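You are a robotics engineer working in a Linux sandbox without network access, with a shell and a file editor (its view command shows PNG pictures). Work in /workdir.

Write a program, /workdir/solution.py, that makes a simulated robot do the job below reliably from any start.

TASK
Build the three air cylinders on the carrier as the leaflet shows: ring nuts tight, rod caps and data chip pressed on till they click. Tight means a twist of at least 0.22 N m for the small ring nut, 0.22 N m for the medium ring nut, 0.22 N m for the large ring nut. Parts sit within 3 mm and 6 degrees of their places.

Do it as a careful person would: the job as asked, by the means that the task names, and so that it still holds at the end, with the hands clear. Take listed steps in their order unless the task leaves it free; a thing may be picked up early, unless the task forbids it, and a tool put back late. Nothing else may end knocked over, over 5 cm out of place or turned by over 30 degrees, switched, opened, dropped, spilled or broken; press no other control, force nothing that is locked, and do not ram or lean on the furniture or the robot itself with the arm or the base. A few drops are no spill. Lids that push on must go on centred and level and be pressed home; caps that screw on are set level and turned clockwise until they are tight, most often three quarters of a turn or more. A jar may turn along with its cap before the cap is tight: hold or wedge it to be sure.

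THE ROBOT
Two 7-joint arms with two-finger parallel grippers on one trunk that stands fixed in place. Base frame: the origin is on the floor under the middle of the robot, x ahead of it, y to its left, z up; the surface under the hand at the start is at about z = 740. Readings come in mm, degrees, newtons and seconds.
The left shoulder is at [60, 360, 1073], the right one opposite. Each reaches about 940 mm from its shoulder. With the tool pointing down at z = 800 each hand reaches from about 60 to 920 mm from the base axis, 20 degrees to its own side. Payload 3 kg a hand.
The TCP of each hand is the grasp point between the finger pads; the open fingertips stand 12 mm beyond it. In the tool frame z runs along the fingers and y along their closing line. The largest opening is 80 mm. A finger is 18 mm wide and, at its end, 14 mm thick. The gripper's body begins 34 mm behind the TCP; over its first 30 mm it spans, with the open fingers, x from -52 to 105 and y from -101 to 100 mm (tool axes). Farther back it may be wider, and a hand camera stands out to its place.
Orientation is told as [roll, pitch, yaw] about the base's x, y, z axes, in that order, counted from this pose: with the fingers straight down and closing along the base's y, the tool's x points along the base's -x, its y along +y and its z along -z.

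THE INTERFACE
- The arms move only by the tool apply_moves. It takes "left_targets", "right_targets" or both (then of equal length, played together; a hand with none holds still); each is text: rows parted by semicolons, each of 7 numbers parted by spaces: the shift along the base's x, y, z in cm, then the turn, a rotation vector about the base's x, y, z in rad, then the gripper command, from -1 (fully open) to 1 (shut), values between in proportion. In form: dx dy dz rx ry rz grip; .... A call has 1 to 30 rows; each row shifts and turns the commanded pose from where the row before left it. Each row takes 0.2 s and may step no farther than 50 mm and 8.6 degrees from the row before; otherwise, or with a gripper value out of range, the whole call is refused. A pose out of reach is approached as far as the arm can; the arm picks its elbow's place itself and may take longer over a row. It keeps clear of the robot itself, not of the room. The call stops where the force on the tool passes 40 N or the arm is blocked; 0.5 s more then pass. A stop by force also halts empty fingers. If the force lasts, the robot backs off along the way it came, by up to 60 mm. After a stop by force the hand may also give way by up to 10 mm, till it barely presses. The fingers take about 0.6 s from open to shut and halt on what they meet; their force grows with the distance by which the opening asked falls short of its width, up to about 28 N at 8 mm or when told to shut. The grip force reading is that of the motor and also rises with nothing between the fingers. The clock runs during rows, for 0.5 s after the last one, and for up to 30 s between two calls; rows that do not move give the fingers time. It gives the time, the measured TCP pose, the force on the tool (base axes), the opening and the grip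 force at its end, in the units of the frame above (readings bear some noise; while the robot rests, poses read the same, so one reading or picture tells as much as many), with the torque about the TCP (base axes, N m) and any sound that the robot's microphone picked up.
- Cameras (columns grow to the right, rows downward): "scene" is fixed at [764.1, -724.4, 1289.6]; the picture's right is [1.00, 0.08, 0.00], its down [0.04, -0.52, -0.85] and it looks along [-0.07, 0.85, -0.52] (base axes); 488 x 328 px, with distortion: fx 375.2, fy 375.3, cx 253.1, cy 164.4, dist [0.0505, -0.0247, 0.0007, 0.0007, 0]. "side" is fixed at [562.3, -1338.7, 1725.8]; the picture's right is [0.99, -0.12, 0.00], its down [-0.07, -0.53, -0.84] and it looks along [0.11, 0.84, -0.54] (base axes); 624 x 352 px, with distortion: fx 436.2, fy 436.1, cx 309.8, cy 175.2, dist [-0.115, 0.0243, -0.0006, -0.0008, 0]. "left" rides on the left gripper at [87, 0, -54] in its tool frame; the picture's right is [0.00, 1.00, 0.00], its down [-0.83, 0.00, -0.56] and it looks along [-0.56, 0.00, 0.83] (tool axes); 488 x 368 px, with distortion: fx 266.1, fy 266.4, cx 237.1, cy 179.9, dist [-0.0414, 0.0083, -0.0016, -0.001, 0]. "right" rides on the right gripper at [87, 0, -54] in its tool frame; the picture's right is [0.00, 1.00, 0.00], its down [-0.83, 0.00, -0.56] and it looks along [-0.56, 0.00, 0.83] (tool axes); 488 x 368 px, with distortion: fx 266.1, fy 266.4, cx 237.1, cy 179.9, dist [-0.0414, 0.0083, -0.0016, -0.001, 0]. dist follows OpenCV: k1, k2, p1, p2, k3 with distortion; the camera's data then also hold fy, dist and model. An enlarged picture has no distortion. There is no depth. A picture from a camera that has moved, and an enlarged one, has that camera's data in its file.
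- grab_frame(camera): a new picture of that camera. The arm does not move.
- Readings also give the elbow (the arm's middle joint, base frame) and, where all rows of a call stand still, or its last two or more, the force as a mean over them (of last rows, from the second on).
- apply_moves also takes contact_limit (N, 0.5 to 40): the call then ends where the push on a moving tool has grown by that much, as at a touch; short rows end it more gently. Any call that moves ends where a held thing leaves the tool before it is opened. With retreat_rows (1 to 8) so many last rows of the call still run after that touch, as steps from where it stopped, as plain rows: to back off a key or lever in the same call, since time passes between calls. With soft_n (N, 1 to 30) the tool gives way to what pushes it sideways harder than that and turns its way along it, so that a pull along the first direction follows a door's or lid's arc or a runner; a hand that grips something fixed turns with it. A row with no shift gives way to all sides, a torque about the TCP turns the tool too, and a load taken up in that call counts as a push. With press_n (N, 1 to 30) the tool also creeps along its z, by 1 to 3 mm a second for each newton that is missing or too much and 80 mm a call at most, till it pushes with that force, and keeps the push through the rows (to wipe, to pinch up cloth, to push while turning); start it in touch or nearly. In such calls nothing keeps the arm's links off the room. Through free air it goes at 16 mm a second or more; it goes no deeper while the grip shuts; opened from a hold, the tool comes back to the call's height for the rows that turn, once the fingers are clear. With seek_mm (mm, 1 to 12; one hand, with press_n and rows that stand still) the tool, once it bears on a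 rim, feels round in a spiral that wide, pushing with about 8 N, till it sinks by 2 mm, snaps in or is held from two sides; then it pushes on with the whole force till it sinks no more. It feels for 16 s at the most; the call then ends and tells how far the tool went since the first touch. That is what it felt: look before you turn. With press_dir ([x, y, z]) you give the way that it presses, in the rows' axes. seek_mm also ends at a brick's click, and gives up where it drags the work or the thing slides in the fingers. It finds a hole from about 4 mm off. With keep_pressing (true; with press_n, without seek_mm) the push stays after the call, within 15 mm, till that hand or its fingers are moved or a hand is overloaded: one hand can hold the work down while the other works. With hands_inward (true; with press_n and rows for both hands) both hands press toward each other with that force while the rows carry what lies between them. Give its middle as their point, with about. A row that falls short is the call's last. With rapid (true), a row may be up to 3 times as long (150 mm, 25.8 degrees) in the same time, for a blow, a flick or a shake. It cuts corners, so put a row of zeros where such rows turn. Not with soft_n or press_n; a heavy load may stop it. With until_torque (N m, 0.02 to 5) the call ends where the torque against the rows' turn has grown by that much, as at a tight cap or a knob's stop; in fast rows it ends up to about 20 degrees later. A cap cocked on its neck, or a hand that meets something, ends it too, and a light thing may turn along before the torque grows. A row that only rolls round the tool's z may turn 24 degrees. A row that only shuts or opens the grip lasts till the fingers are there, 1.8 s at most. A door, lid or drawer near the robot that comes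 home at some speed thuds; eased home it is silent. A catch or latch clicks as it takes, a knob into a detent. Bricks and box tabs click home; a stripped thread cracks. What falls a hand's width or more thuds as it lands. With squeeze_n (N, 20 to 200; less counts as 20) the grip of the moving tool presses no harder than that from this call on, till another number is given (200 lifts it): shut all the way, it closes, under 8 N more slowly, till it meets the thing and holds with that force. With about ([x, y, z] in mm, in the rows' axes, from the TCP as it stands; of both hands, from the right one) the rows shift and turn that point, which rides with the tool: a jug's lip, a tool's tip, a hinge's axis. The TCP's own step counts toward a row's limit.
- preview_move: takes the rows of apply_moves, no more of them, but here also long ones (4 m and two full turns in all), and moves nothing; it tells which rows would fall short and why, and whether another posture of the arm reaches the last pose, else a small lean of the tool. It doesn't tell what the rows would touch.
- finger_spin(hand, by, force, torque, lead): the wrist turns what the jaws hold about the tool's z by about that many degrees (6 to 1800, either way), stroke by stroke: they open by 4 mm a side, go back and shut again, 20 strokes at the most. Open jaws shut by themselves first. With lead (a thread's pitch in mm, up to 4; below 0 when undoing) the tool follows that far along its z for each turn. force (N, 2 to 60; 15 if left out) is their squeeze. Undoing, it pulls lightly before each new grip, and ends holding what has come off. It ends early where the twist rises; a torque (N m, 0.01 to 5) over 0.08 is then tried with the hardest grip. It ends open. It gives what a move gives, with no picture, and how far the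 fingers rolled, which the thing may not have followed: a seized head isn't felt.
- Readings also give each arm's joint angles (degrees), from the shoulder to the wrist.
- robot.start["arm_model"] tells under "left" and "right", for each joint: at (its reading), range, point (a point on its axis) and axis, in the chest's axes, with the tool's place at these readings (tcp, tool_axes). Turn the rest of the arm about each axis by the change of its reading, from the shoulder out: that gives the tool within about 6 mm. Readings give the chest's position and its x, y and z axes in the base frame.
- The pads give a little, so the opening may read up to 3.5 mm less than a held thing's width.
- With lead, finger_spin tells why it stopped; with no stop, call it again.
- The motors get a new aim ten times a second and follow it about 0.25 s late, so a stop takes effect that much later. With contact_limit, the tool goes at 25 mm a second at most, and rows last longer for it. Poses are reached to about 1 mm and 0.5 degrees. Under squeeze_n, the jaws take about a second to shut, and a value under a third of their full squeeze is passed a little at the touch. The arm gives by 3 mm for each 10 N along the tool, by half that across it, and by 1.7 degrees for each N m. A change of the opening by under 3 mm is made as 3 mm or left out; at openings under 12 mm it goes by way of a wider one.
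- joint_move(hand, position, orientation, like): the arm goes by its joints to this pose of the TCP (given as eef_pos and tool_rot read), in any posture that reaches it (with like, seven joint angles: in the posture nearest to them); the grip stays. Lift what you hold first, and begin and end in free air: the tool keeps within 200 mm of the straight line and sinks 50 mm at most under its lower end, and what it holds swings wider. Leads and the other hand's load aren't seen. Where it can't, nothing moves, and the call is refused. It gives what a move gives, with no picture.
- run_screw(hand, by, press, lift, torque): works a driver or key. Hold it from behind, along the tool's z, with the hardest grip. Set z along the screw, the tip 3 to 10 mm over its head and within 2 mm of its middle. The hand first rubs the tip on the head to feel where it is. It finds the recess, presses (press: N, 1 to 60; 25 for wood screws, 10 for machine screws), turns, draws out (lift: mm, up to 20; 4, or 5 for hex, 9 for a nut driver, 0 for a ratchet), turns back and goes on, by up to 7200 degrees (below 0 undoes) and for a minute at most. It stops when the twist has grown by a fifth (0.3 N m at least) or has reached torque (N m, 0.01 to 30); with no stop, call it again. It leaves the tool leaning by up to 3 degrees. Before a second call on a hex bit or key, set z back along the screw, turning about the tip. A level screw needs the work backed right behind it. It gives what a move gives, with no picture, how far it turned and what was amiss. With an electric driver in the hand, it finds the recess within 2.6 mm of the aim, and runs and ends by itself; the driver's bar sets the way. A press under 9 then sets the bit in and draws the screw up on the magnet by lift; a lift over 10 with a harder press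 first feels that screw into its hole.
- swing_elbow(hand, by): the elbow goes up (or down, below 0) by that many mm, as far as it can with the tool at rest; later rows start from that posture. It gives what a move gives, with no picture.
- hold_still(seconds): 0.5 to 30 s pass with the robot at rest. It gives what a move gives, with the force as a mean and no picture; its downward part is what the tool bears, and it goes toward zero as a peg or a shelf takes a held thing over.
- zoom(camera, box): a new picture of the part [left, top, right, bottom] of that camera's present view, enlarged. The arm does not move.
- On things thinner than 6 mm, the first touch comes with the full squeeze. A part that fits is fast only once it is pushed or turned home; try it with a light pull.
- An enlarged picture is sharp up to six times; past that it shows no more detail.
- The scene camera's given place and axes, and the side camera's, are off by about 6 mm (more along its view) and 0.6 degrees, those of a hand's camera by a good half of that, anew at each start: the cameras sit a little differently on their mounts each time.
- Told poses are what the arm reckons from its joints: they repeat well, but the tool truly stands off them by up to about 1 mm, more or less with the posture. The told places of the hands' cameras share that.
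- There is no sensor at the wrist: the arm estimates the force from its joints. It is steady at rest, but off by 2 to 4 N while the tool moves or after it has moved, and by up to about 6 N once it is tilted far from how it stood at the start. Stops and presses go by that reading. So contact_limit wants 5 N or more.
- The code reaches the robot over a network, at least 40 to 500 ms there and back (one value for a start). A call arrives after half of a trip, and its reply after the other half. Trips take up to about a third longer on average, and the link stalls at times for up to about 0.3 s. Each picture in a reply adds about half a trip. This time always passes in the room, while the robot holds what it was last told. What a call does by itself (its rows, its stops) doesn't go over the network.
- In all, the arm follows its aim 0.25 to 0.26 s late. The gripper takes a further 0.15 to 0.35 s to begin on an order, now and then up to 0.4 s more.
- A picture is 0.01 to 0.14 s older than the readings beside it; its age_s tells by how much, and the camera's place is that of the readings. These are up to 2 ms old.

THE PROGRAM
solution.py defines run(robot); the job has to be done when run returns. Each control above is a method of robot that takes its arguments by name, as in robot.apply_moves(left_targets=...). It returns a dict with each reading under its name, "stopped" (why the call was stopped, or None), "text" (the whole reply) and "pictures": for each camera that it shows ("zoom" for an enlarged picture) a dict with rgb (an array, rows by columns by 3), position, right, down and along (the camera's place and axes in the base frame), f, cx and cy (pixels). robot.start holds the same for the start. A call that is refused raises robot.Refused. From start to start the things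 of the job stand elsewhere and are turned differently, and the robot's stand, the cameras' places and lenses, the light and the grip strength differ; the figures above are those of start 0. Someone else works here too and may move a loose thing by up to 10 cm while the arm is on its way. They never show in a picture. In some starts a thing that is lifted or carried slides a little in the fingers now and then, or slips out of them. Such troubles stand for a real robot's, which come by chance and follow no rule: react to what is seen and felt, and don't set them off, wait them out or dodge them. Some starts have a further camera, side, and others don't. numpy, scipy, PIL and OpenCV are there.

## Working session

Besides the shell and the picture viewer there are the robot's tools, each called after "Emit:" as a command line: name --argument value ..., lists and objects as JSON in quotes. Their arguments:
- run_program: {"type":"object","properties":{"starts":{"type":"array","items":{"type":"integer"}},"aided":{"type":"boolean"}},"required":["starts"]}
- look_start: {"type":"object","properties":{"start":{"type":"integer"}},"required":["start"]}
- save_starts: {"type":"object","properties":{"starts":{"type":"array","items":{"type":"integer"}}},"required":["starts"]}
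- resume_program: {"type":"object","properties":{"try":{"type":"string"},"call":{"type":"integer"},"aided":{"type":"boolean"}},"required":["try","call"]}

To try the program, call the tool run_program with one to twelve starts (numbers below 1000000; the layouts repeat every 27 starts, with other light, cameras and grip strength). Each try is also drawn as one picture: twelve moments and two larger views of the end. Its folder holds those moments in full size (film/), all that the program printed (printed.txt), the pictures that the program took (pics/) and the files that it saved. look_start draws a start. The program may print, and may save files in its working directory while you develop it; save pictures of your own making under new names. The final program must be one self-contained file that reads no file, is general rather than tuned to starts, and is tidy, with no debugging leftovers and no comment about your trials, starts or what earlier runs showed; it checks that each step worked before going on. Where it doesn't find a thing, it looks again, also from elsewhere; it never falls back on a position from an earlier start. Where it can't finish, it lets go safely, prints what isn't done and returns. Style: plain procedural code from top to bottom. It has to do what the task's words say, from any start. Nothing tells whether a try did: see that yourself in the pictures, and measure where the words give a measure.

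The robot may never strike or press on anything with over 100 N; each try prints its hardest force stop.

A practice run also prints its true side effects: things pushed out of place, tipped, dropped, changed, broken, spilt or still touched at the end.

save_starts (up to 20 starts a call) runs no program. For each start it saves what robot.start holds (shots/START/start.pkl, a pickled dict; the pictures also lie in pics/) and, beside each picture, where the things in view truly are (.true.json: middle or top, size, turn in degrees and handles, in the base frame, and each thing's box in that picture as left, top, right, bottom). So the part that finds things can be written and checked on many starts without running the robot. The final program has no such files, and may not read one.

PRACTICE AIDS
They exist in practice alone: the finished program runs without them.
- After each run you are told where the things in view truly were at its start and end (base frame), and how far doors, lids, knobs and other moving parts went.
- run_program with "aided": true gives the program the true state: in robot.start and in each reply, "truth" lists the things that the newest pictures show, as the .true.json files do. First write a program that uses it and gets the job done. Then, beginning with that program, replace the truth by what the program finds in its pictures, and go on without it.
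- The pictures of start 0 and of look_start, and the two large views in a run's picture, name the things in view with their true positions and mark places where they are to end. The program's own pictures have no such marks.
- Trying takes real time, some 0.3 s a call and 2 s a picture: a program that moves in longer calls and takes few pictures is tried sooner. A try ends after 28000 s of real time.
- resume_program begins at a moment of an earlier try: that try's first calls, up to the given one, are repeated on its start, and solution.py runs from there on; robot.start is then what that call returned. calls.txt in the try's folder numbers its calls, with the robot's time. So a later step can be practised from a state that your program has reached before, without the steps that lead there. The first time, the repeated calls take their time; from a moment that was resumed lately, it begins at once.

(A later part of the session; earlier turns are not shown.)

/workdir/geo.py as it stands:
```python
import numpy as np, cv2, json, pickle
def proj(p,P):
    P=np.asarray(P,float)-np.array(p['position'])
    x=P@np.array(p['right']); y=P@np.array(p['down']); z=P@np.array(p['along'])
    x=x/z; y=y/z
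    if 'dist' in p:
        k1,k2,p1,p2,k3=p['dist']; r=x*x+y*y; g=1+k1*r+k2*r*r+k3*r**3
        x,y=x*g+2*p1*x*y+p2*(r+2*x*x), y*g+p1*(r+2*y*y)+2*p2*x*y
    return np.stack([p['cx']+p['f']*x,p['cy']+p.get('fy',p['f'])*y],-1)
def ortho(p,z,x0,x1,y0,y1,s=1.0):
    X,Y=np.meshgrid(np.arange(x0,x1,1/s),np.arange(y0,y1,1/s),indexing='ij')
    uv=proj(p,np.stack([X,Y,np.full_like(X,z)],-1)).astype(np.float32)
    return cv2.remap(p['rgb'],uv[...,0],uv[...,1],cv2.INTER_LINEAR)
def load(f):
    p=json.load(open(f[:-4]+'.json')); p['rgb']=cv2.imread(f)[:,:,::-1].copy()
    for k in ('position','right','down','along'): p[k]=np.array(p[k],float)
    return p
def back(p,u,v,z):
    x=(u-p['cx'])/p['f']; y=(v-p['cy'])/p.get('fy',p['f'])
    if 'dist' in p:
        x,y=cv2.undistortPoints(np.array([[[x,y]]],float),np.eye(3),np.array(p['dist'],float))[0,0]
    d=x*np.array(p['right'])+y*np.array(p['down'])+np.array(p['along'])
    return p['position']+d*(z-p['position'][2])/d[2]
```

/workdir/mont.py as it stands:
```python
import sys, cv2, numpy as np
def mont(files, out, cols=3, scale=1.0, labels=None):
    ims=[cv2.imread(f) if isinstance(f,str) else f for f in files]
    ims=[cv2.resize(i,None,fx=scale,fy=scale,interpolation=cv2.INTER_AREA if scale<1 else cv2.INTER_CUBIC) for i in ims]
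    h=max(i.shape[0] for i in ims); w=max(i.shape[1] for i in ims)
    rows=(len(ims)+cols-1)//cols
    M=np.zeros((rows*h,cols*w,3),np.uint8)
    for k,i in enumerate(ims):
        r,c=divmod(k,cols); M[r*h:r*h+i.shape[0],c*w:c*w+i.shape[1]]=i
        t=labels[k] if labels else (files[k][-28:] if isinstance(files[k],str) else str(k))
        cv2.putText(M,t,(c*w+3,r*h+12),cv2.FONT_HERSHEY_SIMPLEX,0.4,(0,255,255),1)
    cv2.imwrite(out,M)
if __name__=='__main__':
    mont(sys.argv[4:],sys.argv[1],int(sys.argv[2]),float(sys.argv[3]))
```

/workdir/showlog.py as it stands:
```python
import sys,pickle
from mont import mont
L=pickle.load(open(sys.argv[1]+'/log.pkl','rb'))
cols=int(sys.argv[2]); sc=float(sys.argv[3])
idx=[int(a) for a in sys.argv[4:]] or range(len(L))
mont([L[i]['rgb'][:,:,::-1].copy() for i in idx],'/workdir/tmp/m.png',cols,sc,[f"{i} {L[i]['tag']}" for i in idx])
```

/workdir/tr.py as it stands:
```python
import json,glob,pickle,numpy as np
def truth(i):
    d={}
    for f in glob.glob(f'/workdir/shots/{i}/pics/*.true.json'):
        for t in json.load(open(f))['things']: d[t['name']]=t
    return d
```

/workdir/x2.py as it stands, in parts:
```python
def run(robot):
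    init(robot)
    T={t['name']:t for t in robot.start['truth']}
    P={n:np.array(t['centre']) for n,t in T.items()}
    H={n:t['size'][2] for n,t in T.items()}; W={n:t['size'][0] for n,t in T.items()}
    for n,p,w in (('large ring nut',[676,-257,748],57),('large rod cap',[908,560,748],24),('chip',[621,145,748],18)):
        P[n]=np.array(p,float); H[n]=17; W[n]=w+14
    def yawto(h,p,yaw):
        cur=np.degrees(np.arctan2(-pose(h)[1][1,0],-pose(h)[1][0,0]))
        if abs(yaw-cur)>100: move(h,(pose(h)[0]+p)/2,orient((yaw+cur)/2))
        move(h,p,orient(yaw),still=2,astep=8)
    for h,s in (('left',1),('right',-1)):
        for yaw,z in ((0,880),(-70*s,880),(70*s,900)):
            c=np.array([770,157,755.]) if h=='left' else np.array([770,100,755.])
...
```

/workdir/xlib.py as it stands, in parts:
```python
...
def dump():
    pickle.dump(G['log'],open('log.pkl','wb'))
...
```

Emit:
run_program --starts '[0]' --aided true

```text
start 0: the program ran to its end; ended at 139 s after 110 calls; force stops 0; side effects: none; picture: runs/005_start0/film.png
truly, at the start (base frame, mm): small barrel middle [730.0, 349.0, 771.0], turned -114.0 degrees; small piston middle [665.0, -43.0, 788.0], turned -95.0 degrees; small spring middle [735.0, 577.0, 757.0], turned -88.0 degrees; small guide bush middle [759.0, 526.0, 751.0], turned -73.0 degrees; medium barrel middle [810.0, -78.0, 771.0], turned -101.0 degrees; medium piston middle [574.0, 393.0, 788.0], turned -87.0 degrees; medium spring middle [611.0, -137.0, 757.0], turned -117.0 degrees; medium guide bush middle [844.0, 375.0, 751.0], turned -64.0 degrees; large barrel middle [730.0, -55.0, 771.0], turned -71.0 degrees; large piston middle [615.0, 301.0, 788.0], turned -109.0 degrees; large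 spring middle [574.0, -81.0, 757.0], turned -110.0 degrees; large guide bush middle [828.0, 451.0, 751.0], turned -91.0 degrees; small ring nut middle [796.0, -169.0, 748.0], turned -102.0 degrees; small rod cap middle [683.0, -194.0, 748.0], turned -94.0 degrees; medium ring nut middle [659.0, 550.0, 748.0], turned -84.0 degrees; medium rod cap middle [790.0, -250.0, 748.0], turned -113.0 degrees
truly, at the end (base frame, mm): small barrel middle [730.0, 349.0, 771.0], turned -114.0 degrees; small piston middle [665.0, -43.0, 788.0], turned -95.0 degrees; small spring middle [735.0, 577.0, 757.0], turned -88.0 degrees; small guide bush middle [759.0, 526.0, 751.0], turned -73.0 degrees; medium barrel middle [810.0, -78.0, 771.0], turned -101.0 degrees; medium piston middle [574.0, 393.0, 788.0], turned -87.0 degrees; medium spring middle [611.0, -137.0, 757.0], turned -117.0 degrees; medium guide bush middle [844.0, 375.0, 751.0], turned -64.0 degrees; large barrel middle [730.0, -55.0, 771.0], turned -71.0 degrees; large piston middle [615.0, 301.0, 788.0], turned -109.0 degrees; large spring middle [574.0, -81.0, 757.0], turned -110.0 degrees; large guide bush middle [828.0, 451.0, 751.0], turned -91.0 degrees; small ring nut middle [796.0, -169.0, 748.0], turned -102.0 degrees; small rod cap middle [683.0, -194.0, 748.0], turned -94.0 degrees; medium ring nut middle [659.0, 550.0, 748.0], turned -84.0 degrees; medium rod cap middle [790.0, -250.0, 748.0], turned -113.0 degrees
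```

```bash
cd /workdir; python3 showlog.py runs/005_start0 6 0.66 $(seq 12 31) $(seq 44 61)
```

```text
(no output)
```

View /workdir/tmp/m.png

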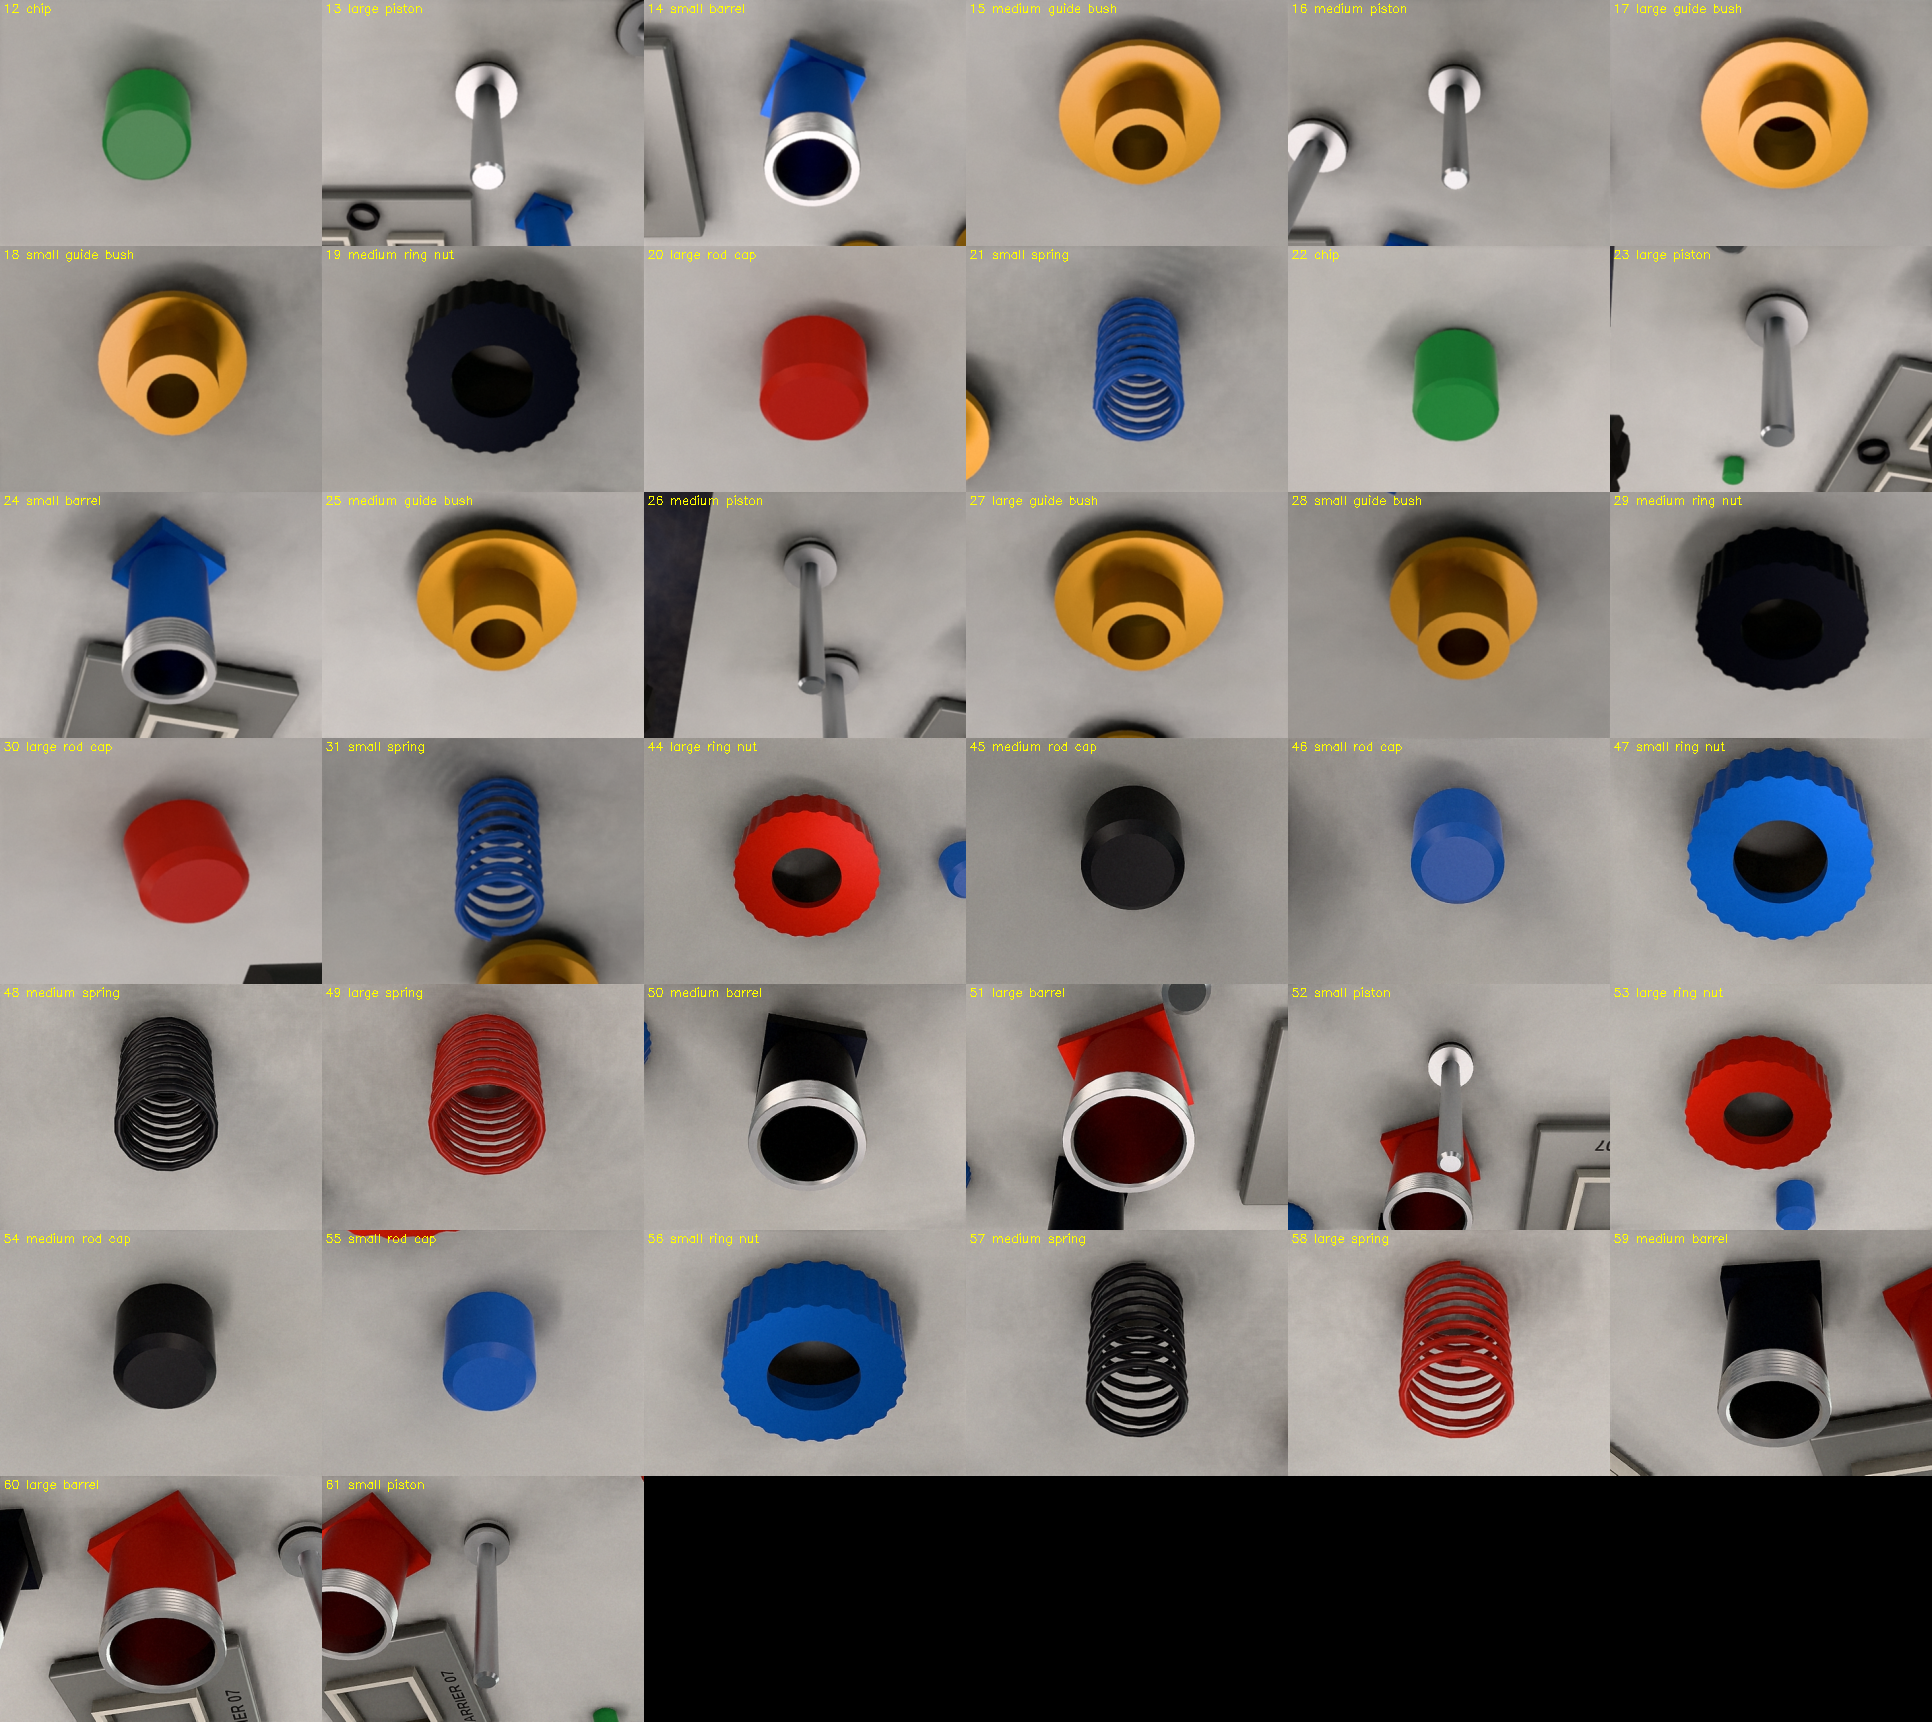

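```bash
cd /workdir; cat > dv.py <<'E'
"""development tools for measuring shapes"""
import numpy as np, cv2, pickle
from scipy.spatial.transform import Rotation as Rot
from scipy.optimize import least_squares
from geo import proj, back
from mont import mont
def fix(p,m):
    A=np.array([p['right'],p['down'],p['along']],float)
    u,s,vt=np.linalg.svd(A); A=u@vt
    q=dict(p); q['position']=np.array(p['position'])+A.T@m[:3]
    A=Rot.from_rotvec(np.radians(m[3:6])).as_matrix().T@A
    q['right'],q['down'],q['along']=A
    return q
def prep(p,s=0.9):
    p['img']=cv2.GaussianBlur(p['rgb'].astype(np.float32),(0,0),s); return p
def search(p,P,T,pol,reach,ch=None):
    uv=proj(p,P); t=proj(p,P+T*0.1)-uv; t/=np.linalg.norm(t,axis=1)[:,None]+1e-9
    n=np.stack([t[:,1],-t[:,0]],1)
    s=np.arange(-reach-1,reach+1.01,0.5)
    prof=0
    for a in (-1.5,0,1.5):
        q=(uv[:,None]+n[:,None]*s[None,:,None]+t[:,None]*a).astype(np.float32)
        prof=prof+cv2.remap(p['img'],q[...,0],q[...,1],cv2.INTER_CUBIC,borderMode=cv2.BORDER_REPLICATE)/3
    g=prof[:,2:]-prof[:,:-2]; s=s[1:-1]
    mag=np.linalg.norm(g,axis=2)/1.73
    e=np.where(pol[:,None]==0,mag,g.mean(2)*pol[:,None])
    w=np.maximum(e,0)**.7*np.exp(-.5*(s/(reach*.8))**2)
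    pk=np.zeros_like(e,bool); pk[:,1:-1]=(e[:,1:-1]>=e[:,2:])&(e[:,1:-1]>e[:,:-2])
    k=np.clip((w*pk).argmax(1),1,len(s)-2); i=np.arange(len(P))
    a,b,c=e[i,k-1],e[i,k],e[i,k+1]
    off=s[k]+0.5*np.clip(.5*(a-c)/(a-2*b+c-1e-9),-1,1)
    H,W=p['rgb'].shape[:2]
    ok=pk[i,k]&(b>2.0)&(uv[:,0]>4)&(uv[:,0]<W-5)&(uv[:,1]>4)&(uv[:,1]<H-5)
    return uv+n*off[:,None],n,ok,b
def draw(p,P,ok=None,hit=None,sc=2):
    im=cv2.resize(p['rgb'][:,:,::-1],None,fx=sc,fy=sc,interpolation=cv2.INTER_CUBIC)
    for i,(u,v) in enumerate(proj(p,P)):
        if abs(u)<5000 and abs(v)<5000: cv2.circle(im,(int(round((u+.5)*sc-.5)),int(round((v+.5)*sc-.5))),1,(0,255,0) if ok is None or ok[i] else (0,0,255),-1)
    return im
def circle(c,r,z,n=60,a0=0,a1=2*np.pi):
    a=a0+(np.arange(n)+.5)*(a1-a0)/n
    return np.stack([c[0]+r*np.cos(a),c[1]+r*np.sin(a),np.full(n,z)],1),np.stack([-np.sin(a),np.cos(a),0*a],1)
def square(c,hx,hy,z,n=14):
    s=np.linspace(-.88,.88,n); P=[];T=[]
    for k,(dx,dy) in enumerate(((1,0),(0,1),(-1,0),(0,-1))):
        P.append(np.stack([c[0]+(dx-dy*s)*hx,c[1]+(dy+dx*s)*hy,np.full(n,z)],1)); T.append(np.tile([-dy,dx,0.],(n,1)))
    return np.vstack(P),np.vstack(T)
E
cat > tmp/b.py <<'E'
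import sys; sys.path.insert(0,'/workdir')
from dv import *
from geo import ortho
L=pickle.load(open('runs/005_start0/log.pkl','rb'))
ims=[]
for i in (0,4,8):
    im=ortho(L[i],758,690,820,0,300,4)[:,:,::-1].copy()
    ov=im.copy()
    for a in range(0,300,10): cv2.line(ov,(a*4,0),(a*4,1000),(0,0,255) if a%50==0 else (0,255,255))
    for a in range(690,820,10): cv2.line(ov,(0,(a-690)*4),(2000,(a-690)*4),(0,0,255) if a%50==0 else (0,255,255))
    ims.append(cv2.addWeighted(im,.75,ov,.25,0))
mont(ims[:2],'tmp/m.png',1,1)
E
python3 tmp/b.py
```

```text
(no output)
```

View /workdir/tmp/m.png

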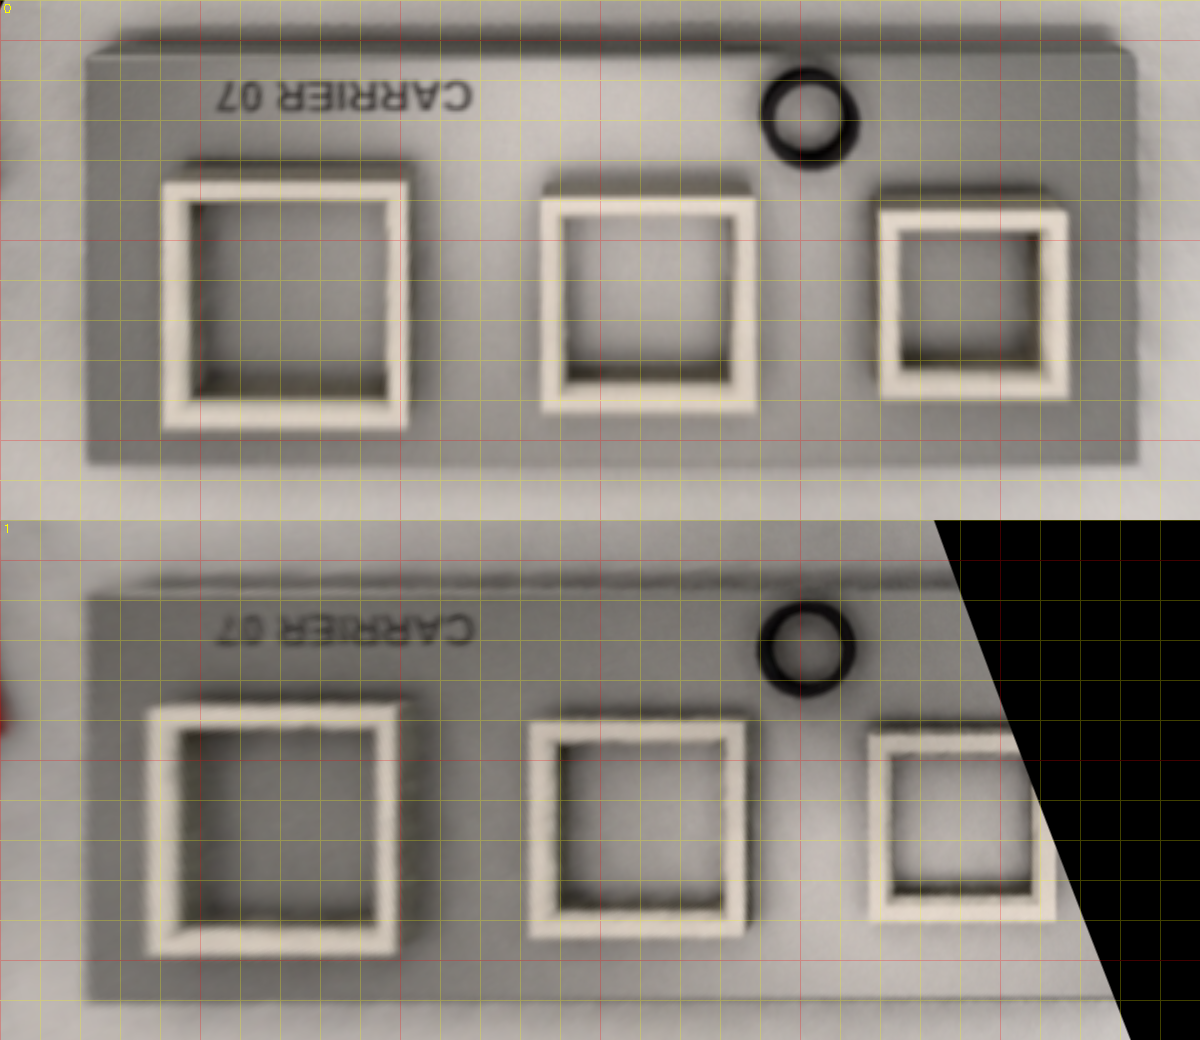

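```bash
cd /workdir; cat > tmp/c.py <<'E'
import sys; sys.path.insert(0,'/workdir')
from dv import *
np.set_printoptions(precision=2,suppress=True,linewidth=200)
L=pickle.load(open('runs/005_start0/log.pkl','rb'))
L4=pickle.load(open('runs/004_start0/log.pkl','rb'))
def model(s):
    P=[];T=[]
    for k in range(3):
        a,b=square((s[3*k],s[3*k+1]),s[3*k+2],s[3*k+2],s[9]); P.append(a);T.append(b)
    a,b=circle(s[10:12],s[12],s[13],40); P.append(a);T.append(b)
    return np.vstack(P),np.vstack(T),np.r_[-np.ones(168),np.ones(40)]
def vis(p,P,T):
    n=np.stack([T[:,1],-T[:,0],0*T[:,0]],1)
    f=((p['position']-P)*n).sum(1)
    v=np.ones(len(P),bool); v[168:]=f[168:]<-5
    return v
for cam,V in (('left',[p for p in L if p['tag']=='carrier' and p['cam']=='left']+[L4[i] for i in (0,1,2,3,8,9,10,11)]),('right',[p for p in L if p['tag']=='carrier' and p['cam']=='right'])):
    V=[prep(p) for p in V]
    x=np.r_[766,70,30.5,766,161,26.7,766,243,23.3,759,720,202,12,758,np.zeros(6)]
    for it,mm in enumerate((3.5,3,2,1.5,1,.7,.5,.5)):
        P,T,pol=model(x); C=[]
        for p in V:
            q=fix(p,x[14:]); scale=p['f']/190
            sgn=np.sign(1)
            uv,n,ok,_=search(q,P,T,-pol*1,max(2,mm*scale)); ok&=vis(q,P,T); C.append((uv,n,ok))
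        def res(x):
            P,_,_=model(x)
            return np.concatenate([((proj(fix(p,x[14:]),P)-uv)*n).sum(1)[ok]*(190/p['f'])*(1 if 'dist' not in p else .3) for p,(uv,n,ok) in zip(V,C)]+[x[14:17]*.02,x[17:]*.2])
        r=least_squares(res,x,loss='cauchy',f_scale=mm/4); x=r.x
    print(cam,x[:14],x[14:],np.median(abs(r.fun)),len(r.fun))
    for p,(uv,n,ok) in zip(V,C):
        f=lambda d:((proj(fix(p,x[14:]),model(x)[0]+[d[0],d[1],0])-uv)*n).sum(1)[ok]*(190/p['f'])
        rr=least_squares(f,np.zeros(2),loss='cauchy',f_scale=.15); print(p['reading'][cam+'_tool_rot'],'dist' in p,ok.sum(),rr.x,np.median(abs(rr.fun)).round(3))
    pickle.dump(x,open(f'tmp/cal_{cam}.pkl','wb'))
    if cam=='left': mont([draw(fix(p,x[14:]),model(x)[0],c[2],sc=1) for p,c in list(zip(V,C))[:8]],'tmp/m.png',4,1)
E
python3 tmp/c.py
```

```text
left [764.88  67.99  30.97 764.89 159.66  26.99 764.85 241.37  23.5  762.41 720.05 201.46  12.3  760.65] [-1.24  2.11 -5.59  0.2  -0.34  0.03] 0.05171375415368444 2298
[0.0, 0.0, 0.0] True 189 [-0.18 -0.16] 0.064
[0.0, 0.0, 0.0] False 56 [0.2  0.07] 0.04
[0.0, 0.0, 0.0] False 101 [0.17 0.03] 0.046
[0.0, 0.0, 0.0] False 107 [ 0.16 -0.01] 0.02
[0.2, -0.1, -70.0] True 176 [-0.27  0.11] 0.098
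[0.2, -0.1, -70.0] False 56 [ 0.09 -0.12] 0.014
[0.2, -0.1, -70.0] False 86 [ 0.04 -0.04] 0.024
[0.2, -0.1, -70.0] False 101 [-0.04  0.04] 0.039
[0.1, -0.1, 69.7] True 169 [ 0.08 -0.21] 0.136
[0.1, -0.1, 69.7] False 67 [-0.07 -0.01] 0.03
[0.1, -0.1, 69.7] False 90 [-0.02  0.01] 0.029
[0.1, -0.1, 69.7] False 102 [-0.02  0.1 ] 0.019
[0.0, 0.0, 0.0] True 189 [-0.31 -0.26] 0.067
[0.0, 0.0, 0.0] False 56 [ 0.02 -0.1 ] 0.032
[0.0, 0.0, 0.0] False 82 [-0.05  0.05] 0.025
[0.0, 0.0, 0.0] False 92 [-0.01  0.01] 0.033
[-0.1, 0.0, -59.9] True 176 [-0.41  0.15] 0.103
[-0.1, 0.0, -59.9] False 108 [0.03 0.02] 0.029
[0.0, 0.1, 60.2] True 169 [-0.01 -0.26] 0.164
[0.0, 0.1, 60.2] False 120 [ 0.08 -0.04] 0.035
right [766.47  68.1   31.39 766.43 161.29  27.34 766.39 244.28  23.84 773.09 720.73 203.59  12.63 771.37] [ 0.15 11.34 -6.47  0.23 -0.23 -0.02] 0.03927174577441144 1218
[0.0, 0.0, 0.0] True 188 [-0.23 -0.46] 0.064
[0.0, 0.0, 0.0] False 56 [ 0.02 -0.16] 0.035
[0.0, 0.0, 0.0] False 88 [ 0.03 -0.09] 0.027
[0.0, 0.0, 0.0] False 105 [ 0.01 -0.  ] 0.028
[-0.2, 0.0, 69.8] True 188 [ 0.09 -0.22] 0.056
[-0.2, 0.0, 69.8] False 68 [-0.05  0.02] 0.018
[-0.2, 0.0, 69.8] False 107 [-0.02  0.13] 0.016
[-0.2, 0.0, 69.8] False 102 [-0.04  0.08] 0.016
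[0.3, 0.0, -69.5] True 112 [-0.23  0.16] 0.06
[0.3, 0.0, -69.5] False 56 [0.1  0.04] 0.013
[0.3, 0.0, -69.5] False 72 [0.01 0.02] 0.017
[0.3, 0.0, -69.5] False 70 [0.02 0.01] 0.023
```

View /workdir/tmp/m.png

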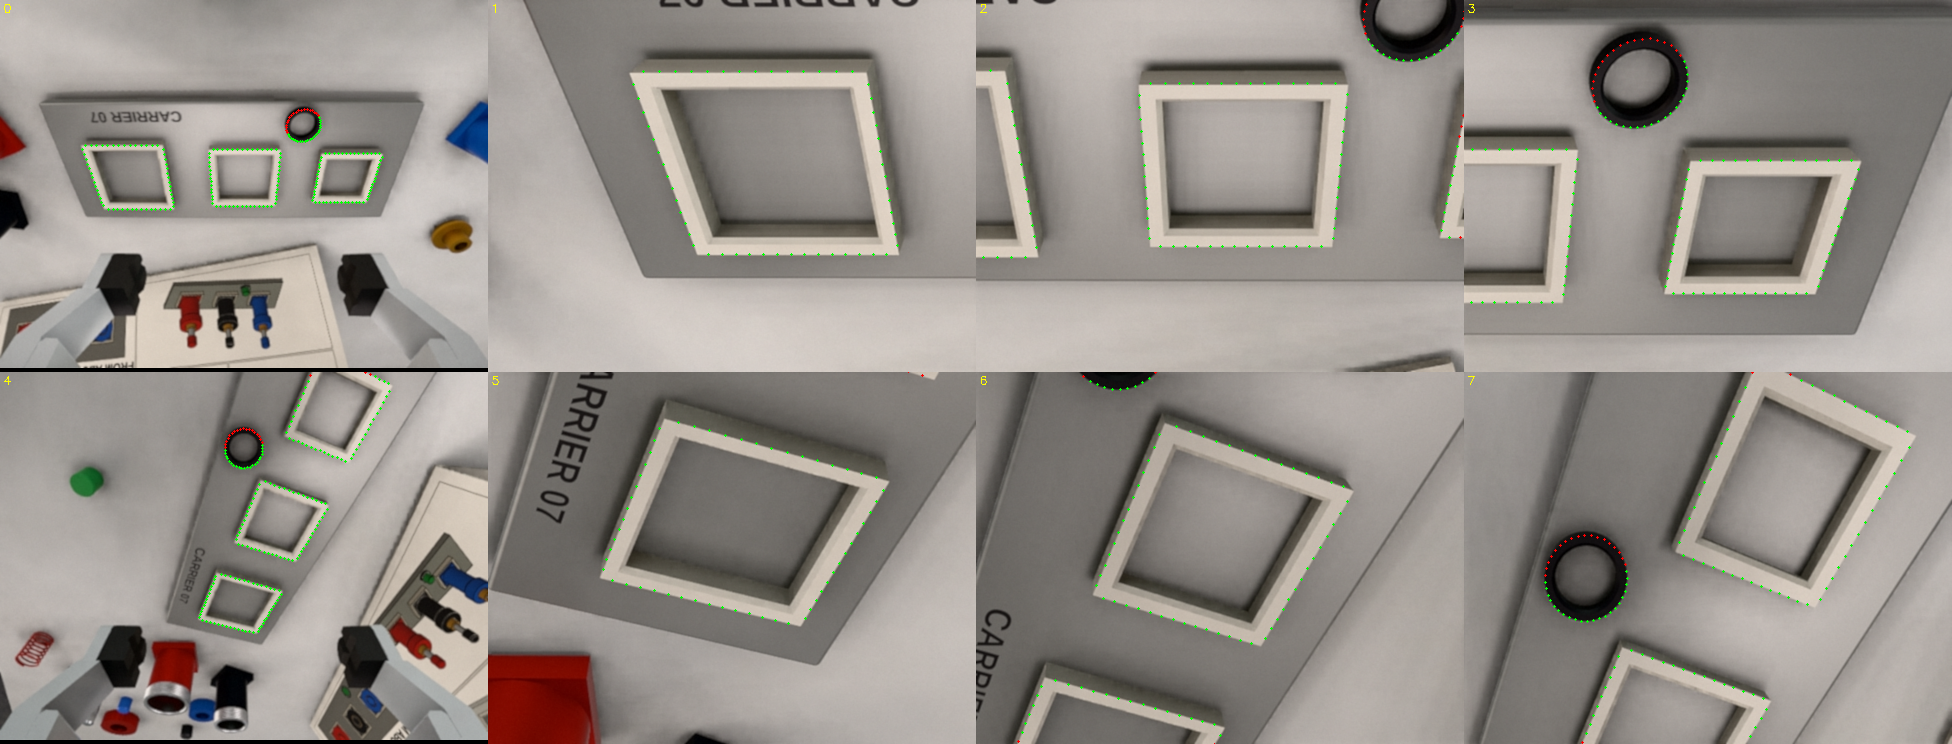

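```bash
cd /workdir; sed -i "s/return np.stack(\[p\['cx'\]+p\['f'\]\*x,p\['cy'\]+p.get('fy',p\['f'\])\*y\],-1)/return np.stack([p['cx']-.5+p['f']*x,p['cy']-.5+p.get('fy',p['f'])*y],-1)/" geo.py
python3 - <<'E'
s=open('/workdir/tmp/c.py').read()
s=s.replace("+[x[14:17]*.02,x[17:]*.2])","+[x[14:17]*.002,x[17:]*.02,[(x[9]-760)*3,(x[2]+x[5]+x[8]-81.5)*.0]])")
open('/workdir/tmp/c.py','w').write(s)
E
python3 tmp/c.py
cat > tmp/d.py <<'E'
import sys; sys.path.insert(0,'/workdir')
from dv import *
from tr import truth
np.set_printoptions(precision=2,suppress=True,linewidth=200)
L=pickle.load(open('runs/005_start0/log.pkl','rb'))
cal={c:pickle.load(open(f'tmp/cal_{c}.pkl','rb'))[14:] for c in('left','right')}
T=truth(0); T['chip']={'centre':[621,145]}; T['large ring nut']={'centre':[676,-257]}; T['large rod cap']={'centre':[908,560]}
def side(c,r,z0,z1,eye,n=14):
    d=eye[:2]-c; a=np.arctan2(d[1],d[0]); b=np.arccos(r/np.linalg.norm(d)); z=np.linspace(z0,z1,n+2)[1:-1]
    P=np.vstack([np.stack([np.full(n,c[0]+r*np.cos(t)),np.full(n,c[1]+r*np.sin(t)),z],1) for t in(a-b,a+b)])
    return P,np.tile([0,0,1.],(2*n,1))
def arc(c,r,z,eye,which,n=30):
    d=eye[:2]-c; a=np.arctan2(d[1],d[0])
    return circle(c,r,z,n,*{'near':(a-1.3,a+1.3),'far':(a+1.6,a+2*np.pi-1.6),'all':(a,a+2*np.pi),'wide':(a-2.,a+2.)}[which])
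def model(kind,x,eye,yaw):
    c=x[:2]; s=x[2:]
    if kind in('chip','rod cap'): E=[arc(c,s[0],s[1],eye,'near'),side(c,s[0],743,752,eye),arc(c,s[0],s[2],eye,'far'),arc(c,s[3],s[4],eye,'all')]
    if kind=='ring nut': E=[arc(c,s[0],s[1],eye,'near',60),arc(c,s[0],s[2],eye,'far',60),arc(c,s[3],s[2],eye,'all',60)]
    if kind=='spring': E=[arc(c,s[0],s[1],eye,'near'),arc(c,s[0],s[2],eye,'far')]
    if kind=='guide bush': E=[arc(c,s[0],s[1],eye,'near'),arc(c,s[0],s[2],eye,'wide'),arc(c,s[3],s[4],eye,'near'),arc(c,s[5],s[4],eye,'all'),side(c,s[3],752,760,eye)]
    if kind=='piston': E=[arc(c,s[0],s[1],eye,'wide'),side(c,s[2],760,830,eye),arc(c,s[3],s[4],eye,'all'),arc(c,s[2],s[5],eye,'far')]
    if kind=='barrel':
        E=[side(c,s[0],760,786,eye),arc(c,s[0],s[1],eye,'near'),arc(c,s[2],s[3],eye,'all',50),arc(c,s[4],s[5],eye,'all',50),side(c,s[2],792,800,eye,6)]
        R=Rot.from_euler('z',s[9],degrees=True).as_matrix(); d=R.T@(eye-np.r_[c,0])
        for z in(s[7],s[8]):
            P,Tn=square((0,0),s[6],s[6],z); k=0 if abs(d[0])>abs(d[1]) else 1
            m=(np.abs(Tn[:,k])<.5)&(P[:,k]*d[k]>0); 
            E.append((P[m]@R.T+np.r_[c,0],Tn[m]@R.T))
    return np.vstack([e[0] for e in E]),np.vstack([e[1] for e in E])
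ims=[]
for name in T:
    k=['small','medium','large'].index(name.split()[0]) if name!='chip' else 0
    kind=name.split(' ',1)[-1]; rod=(5,6,8)[k]; bore=(12.5,16,20)[k]
    s={'chip':[9,740,755,8,756],'rod cap':[rod+4,740,755.5,rod+2.5,757],'ring nut':[bore+8.2,740,756,rod+5.5],'spring':[rod+4.5,740.5,772.5],
       'guide bush':[bore+3.5,745,748,rod+4.5,762,rod+.7],'piston':[bore-.5,750,rod,rod-1.2,836,834.8],'barrel':[bore+4,790,bore+4,802,bore,800.5,bore+5,740,747,T[name].get('yaw',0)]}[kind]
    V=[prep(fix(p,cal[p['cam']])) for p in L if p['tag']==name]
    x=np.r_[T[name]['centre'][:2],s].astype(float); x0=x.copy()
    best=None
    if 'size' not in T[name]:
        for dx in range(-8,9):
          for dy in range(-8,9):
            y=x+np.r_[dx,dy,np.zeros(len(s))]
            sc=sum((lambda r:(r[2]*np.minimum(r[3],10)).sum())(search(p,*model(kind,y,p['position'],0),np.zeros(len(model(kind,y,p['position'],0)[0])),3)) for p in V)
            if best is None or sc>best[0]: best=(sc,y)
        x=best[1]
    for it,mm in enumerate((1.5,1.2,1,.8,.6,.5,.4,.4)):
        C=[]
        for p in V:
            P,Tn=model(kind,x,p['position'],0); sc=p['f']/np.linalg.norm(P[0]-p['position'])
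            C.append(search(p,P,Tn,np.zeros(len(P)),max(2,mm*sc))+(sc,))
        def res(x): return np.concatenate([((proj(p,model(kind,x,p['position'],0)[0])-c[0])*c[1]).sum(1)[c[2]]/c[4] for p,c in zip(V,C)]+[(x-x0)[2:]*(.05 if it>1 else 2)])
        r=least_squares(res,x,loss='cauchy',f_scale=mm/4); x=r.x
    print(f'{name:18s}',T[name]['centre'][:2],x,np.median(abs(r.fun)).round(3))
    if k==1 or name=='chip': ims+=[draw(p,model(kind,x,p['position'],0)[0],c[2],sc=1)[:,50:430] for p,c in zip(V,C)]
mont(ims,'tmp/m.png',5,1)
E
python3 tmp/d.py
```

```text
left [764.93  67.92  31.   764.9  159.66  27.02 764.85 241.43  23.53 760.   720.03 201.5   12.31 758.17] [-1.37  0.63 -3.75  0.21 -0.35  0.02] 0.03808190226242415 2300
[0.0, 0.0, 0.0] True 189 [0.09 0.08] 0.067
[0.0, 0.0, 0.0] False 56 [0.18 0.05] 0.047
[0.0, 0.0, 0.0] False 101 [0.15 0.01] 0.044
[0.0, 0.0, 0.0] False 107 [ 0.14 -0.02] 0.021
[0.2, -0.1, -70.0] True 176 [-0.01  0.01] 0.126
[0.2, -0.1, -70.0] False 56 [ 0.05 -0.08] 0.014
[0.2, -0.1, -70.0] False 86 [ 0.02 -0.02] 0.021
[0.2, -0.1, -70.0] False 101 [-0.05  0.04] 0.032
[0.1, -0.1, 69.7] True 169 [-0.01  0.07] 0.127
[0.1, -0.1, 69.7] False 67 [-0.08 -0.01] 0.032
[0.1, -0.1, 69.7] False 90 [-0.01 -0.02] 0.024
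[0.1, -0.1, 69.7] False 102 [-0.01  0.06] 0.016
[0.0, 0.0, 0.0] True 189 [0.01 0.04] 0.068
[0.0, 0.0, 0.0] False 56 [-0.03 -0.12] 0.036
[0.0, 0.0, 0.0] False 82 [-0.09  0.01] 0.03
[0.0, 0.0, 0.0] False 92 [-0.07 -0.04] 0.033
[-0.1, 0.0, -59.9] True 176 [-0.07  0.08] 0.124
[-0.1, 0.0, -59.9] False 108 [-0.    0.03] 0.034
[0.0, 0.1, 60.2] True 169 [0.1  0.05] 0.171
[0.0, 0.1, 60.2] False 120 [ 0.05 -0.06] 0.039
right [766.76  68.03  31.51 766.72 161.54  27.43 766.68 244.82  23.92 760.   720.87 204.01  12.67 758.25] [ 0.05  4.03  3.7   0.25 -0.24 -0.02] 0.025384326175465148 1220
[0.0, 0.0, 0.0] True 188 [ 0.11 -0.11] 0.093
[0.0, 0.0, 0.0] False 56 [-0.03 -0.19] 0.032
[0.0, 0.0, 0.0] False 88 [-0.01 -0.12] 0.029
[0.0, 0.0, 0.0] False 105 [-0.01 -0.02] 0.027
[-0.2, 0.0, 69.8] True 188 [0.01 0.13] 0.048
[-0.2, 0.0, 69.8] False 68 [-0.04 -0.01] 0.016
[-0.2, 0.0, 69.8] False 107 [-0.01  0.1 ] 0.014
[-0.2, 0.0, 69.8] False 102 [-0.03  0.03] 0.014
[0.3, 0.0, -69.5] True 112 [0.12 0.06] 0.055
[0.3, 0.0, -69.5] False 56 [0.05 0.06] 0.013
[0.3, 0.0, -69.5] False 72 [0.   0.02] 0.015
[0.3, 0.0, -69.5] False 70 [0.01 0.01] 0.022
small barrel       [730.0, 349.0] [ 728.97  348.18   16.29  789.73   16.22  801.75   12.33  800.67   16.98  739.97  748.88 -113.95] 0.068
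small piston       [665.0, -43.0] [664.36 -42.8   12.75 750.01   5.01   3.75 837.96 836.09] 0.128
small spring       [735.0, 577.0] [734.31 576.43   9.01 741.18 771.22] 0.064
small guide bush   [759.0, 526.0] [758.58 524.96  15.9  745.19 748.28   9.51 761.31   5.28] 0.028
medium barrel      [810.0, -78.0] [ 809.35  -77.78   20.19  792.01   19.91  803.62   16.11  802.51   21.98  743.33  752.37 -100.72] 0.071
medium piston      [574.0, 393.0] [573.05 392.99  15.76 751.66   5.9    4.79 835.68 834.56] 0.07
medium spring      [611.0, -137.0] [ 610.63 -136.41   10.19  742.25  772.78] 0.054
medium guide bush  [844.0, 375.0] [843.34 375.02  19.34 746.02 749.09  10.47 762.1    6.26] 0.07
large barrel       [730.0, -55.0] [729.29 -54.87  24.18 792.4   23.89 803.81  20.08 802.7   25.78 743.58 752.63 -70.69] 0.072
large piston       [615.0, 301.0] [614.22 300.17  19.77 751.71   7.88   6.81 835.71 834.55] 0.065
large spring       [574.0, -81.0] [573.28 -81.01  12.26 742.74 772.86] 0.07
large guide bush   [828.0, 451.0] [826.83 451.17  23.33 746.18 749.19  12.48 762.16   8.22] 0.044
small ring nut     [796.0, -169.0] [ 794.97 -168.02   20.81  741.21  757.6    10.75] 0.115
small rod cap      [683.0, -194.0] [ 682.81 -193.19    9.12  741.63  756.49    9.09  756.57] 0.061
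medium ring nut    [659.0, 550.0] [658.33 549.51  23.96 739.63 756.02  11.62] 0.116
medium rod cap     [790.0, -250.0] [ 789.87 -250.05   10.07  741.73  756.82    8.11  758.95] 0.042
chip               [621, 145] [619.9  139.1    8.85 740.42 755.87   7.98 756.78] 0.044
large ring nut     [676, -257] [ 681.79 -257.27   28.62  742.36  757.57   13.73] 0.176
large rod cap      [908, 560] [911.95 558.29  11.86 739.56 754.77   9.97 756.63] 0.03
```

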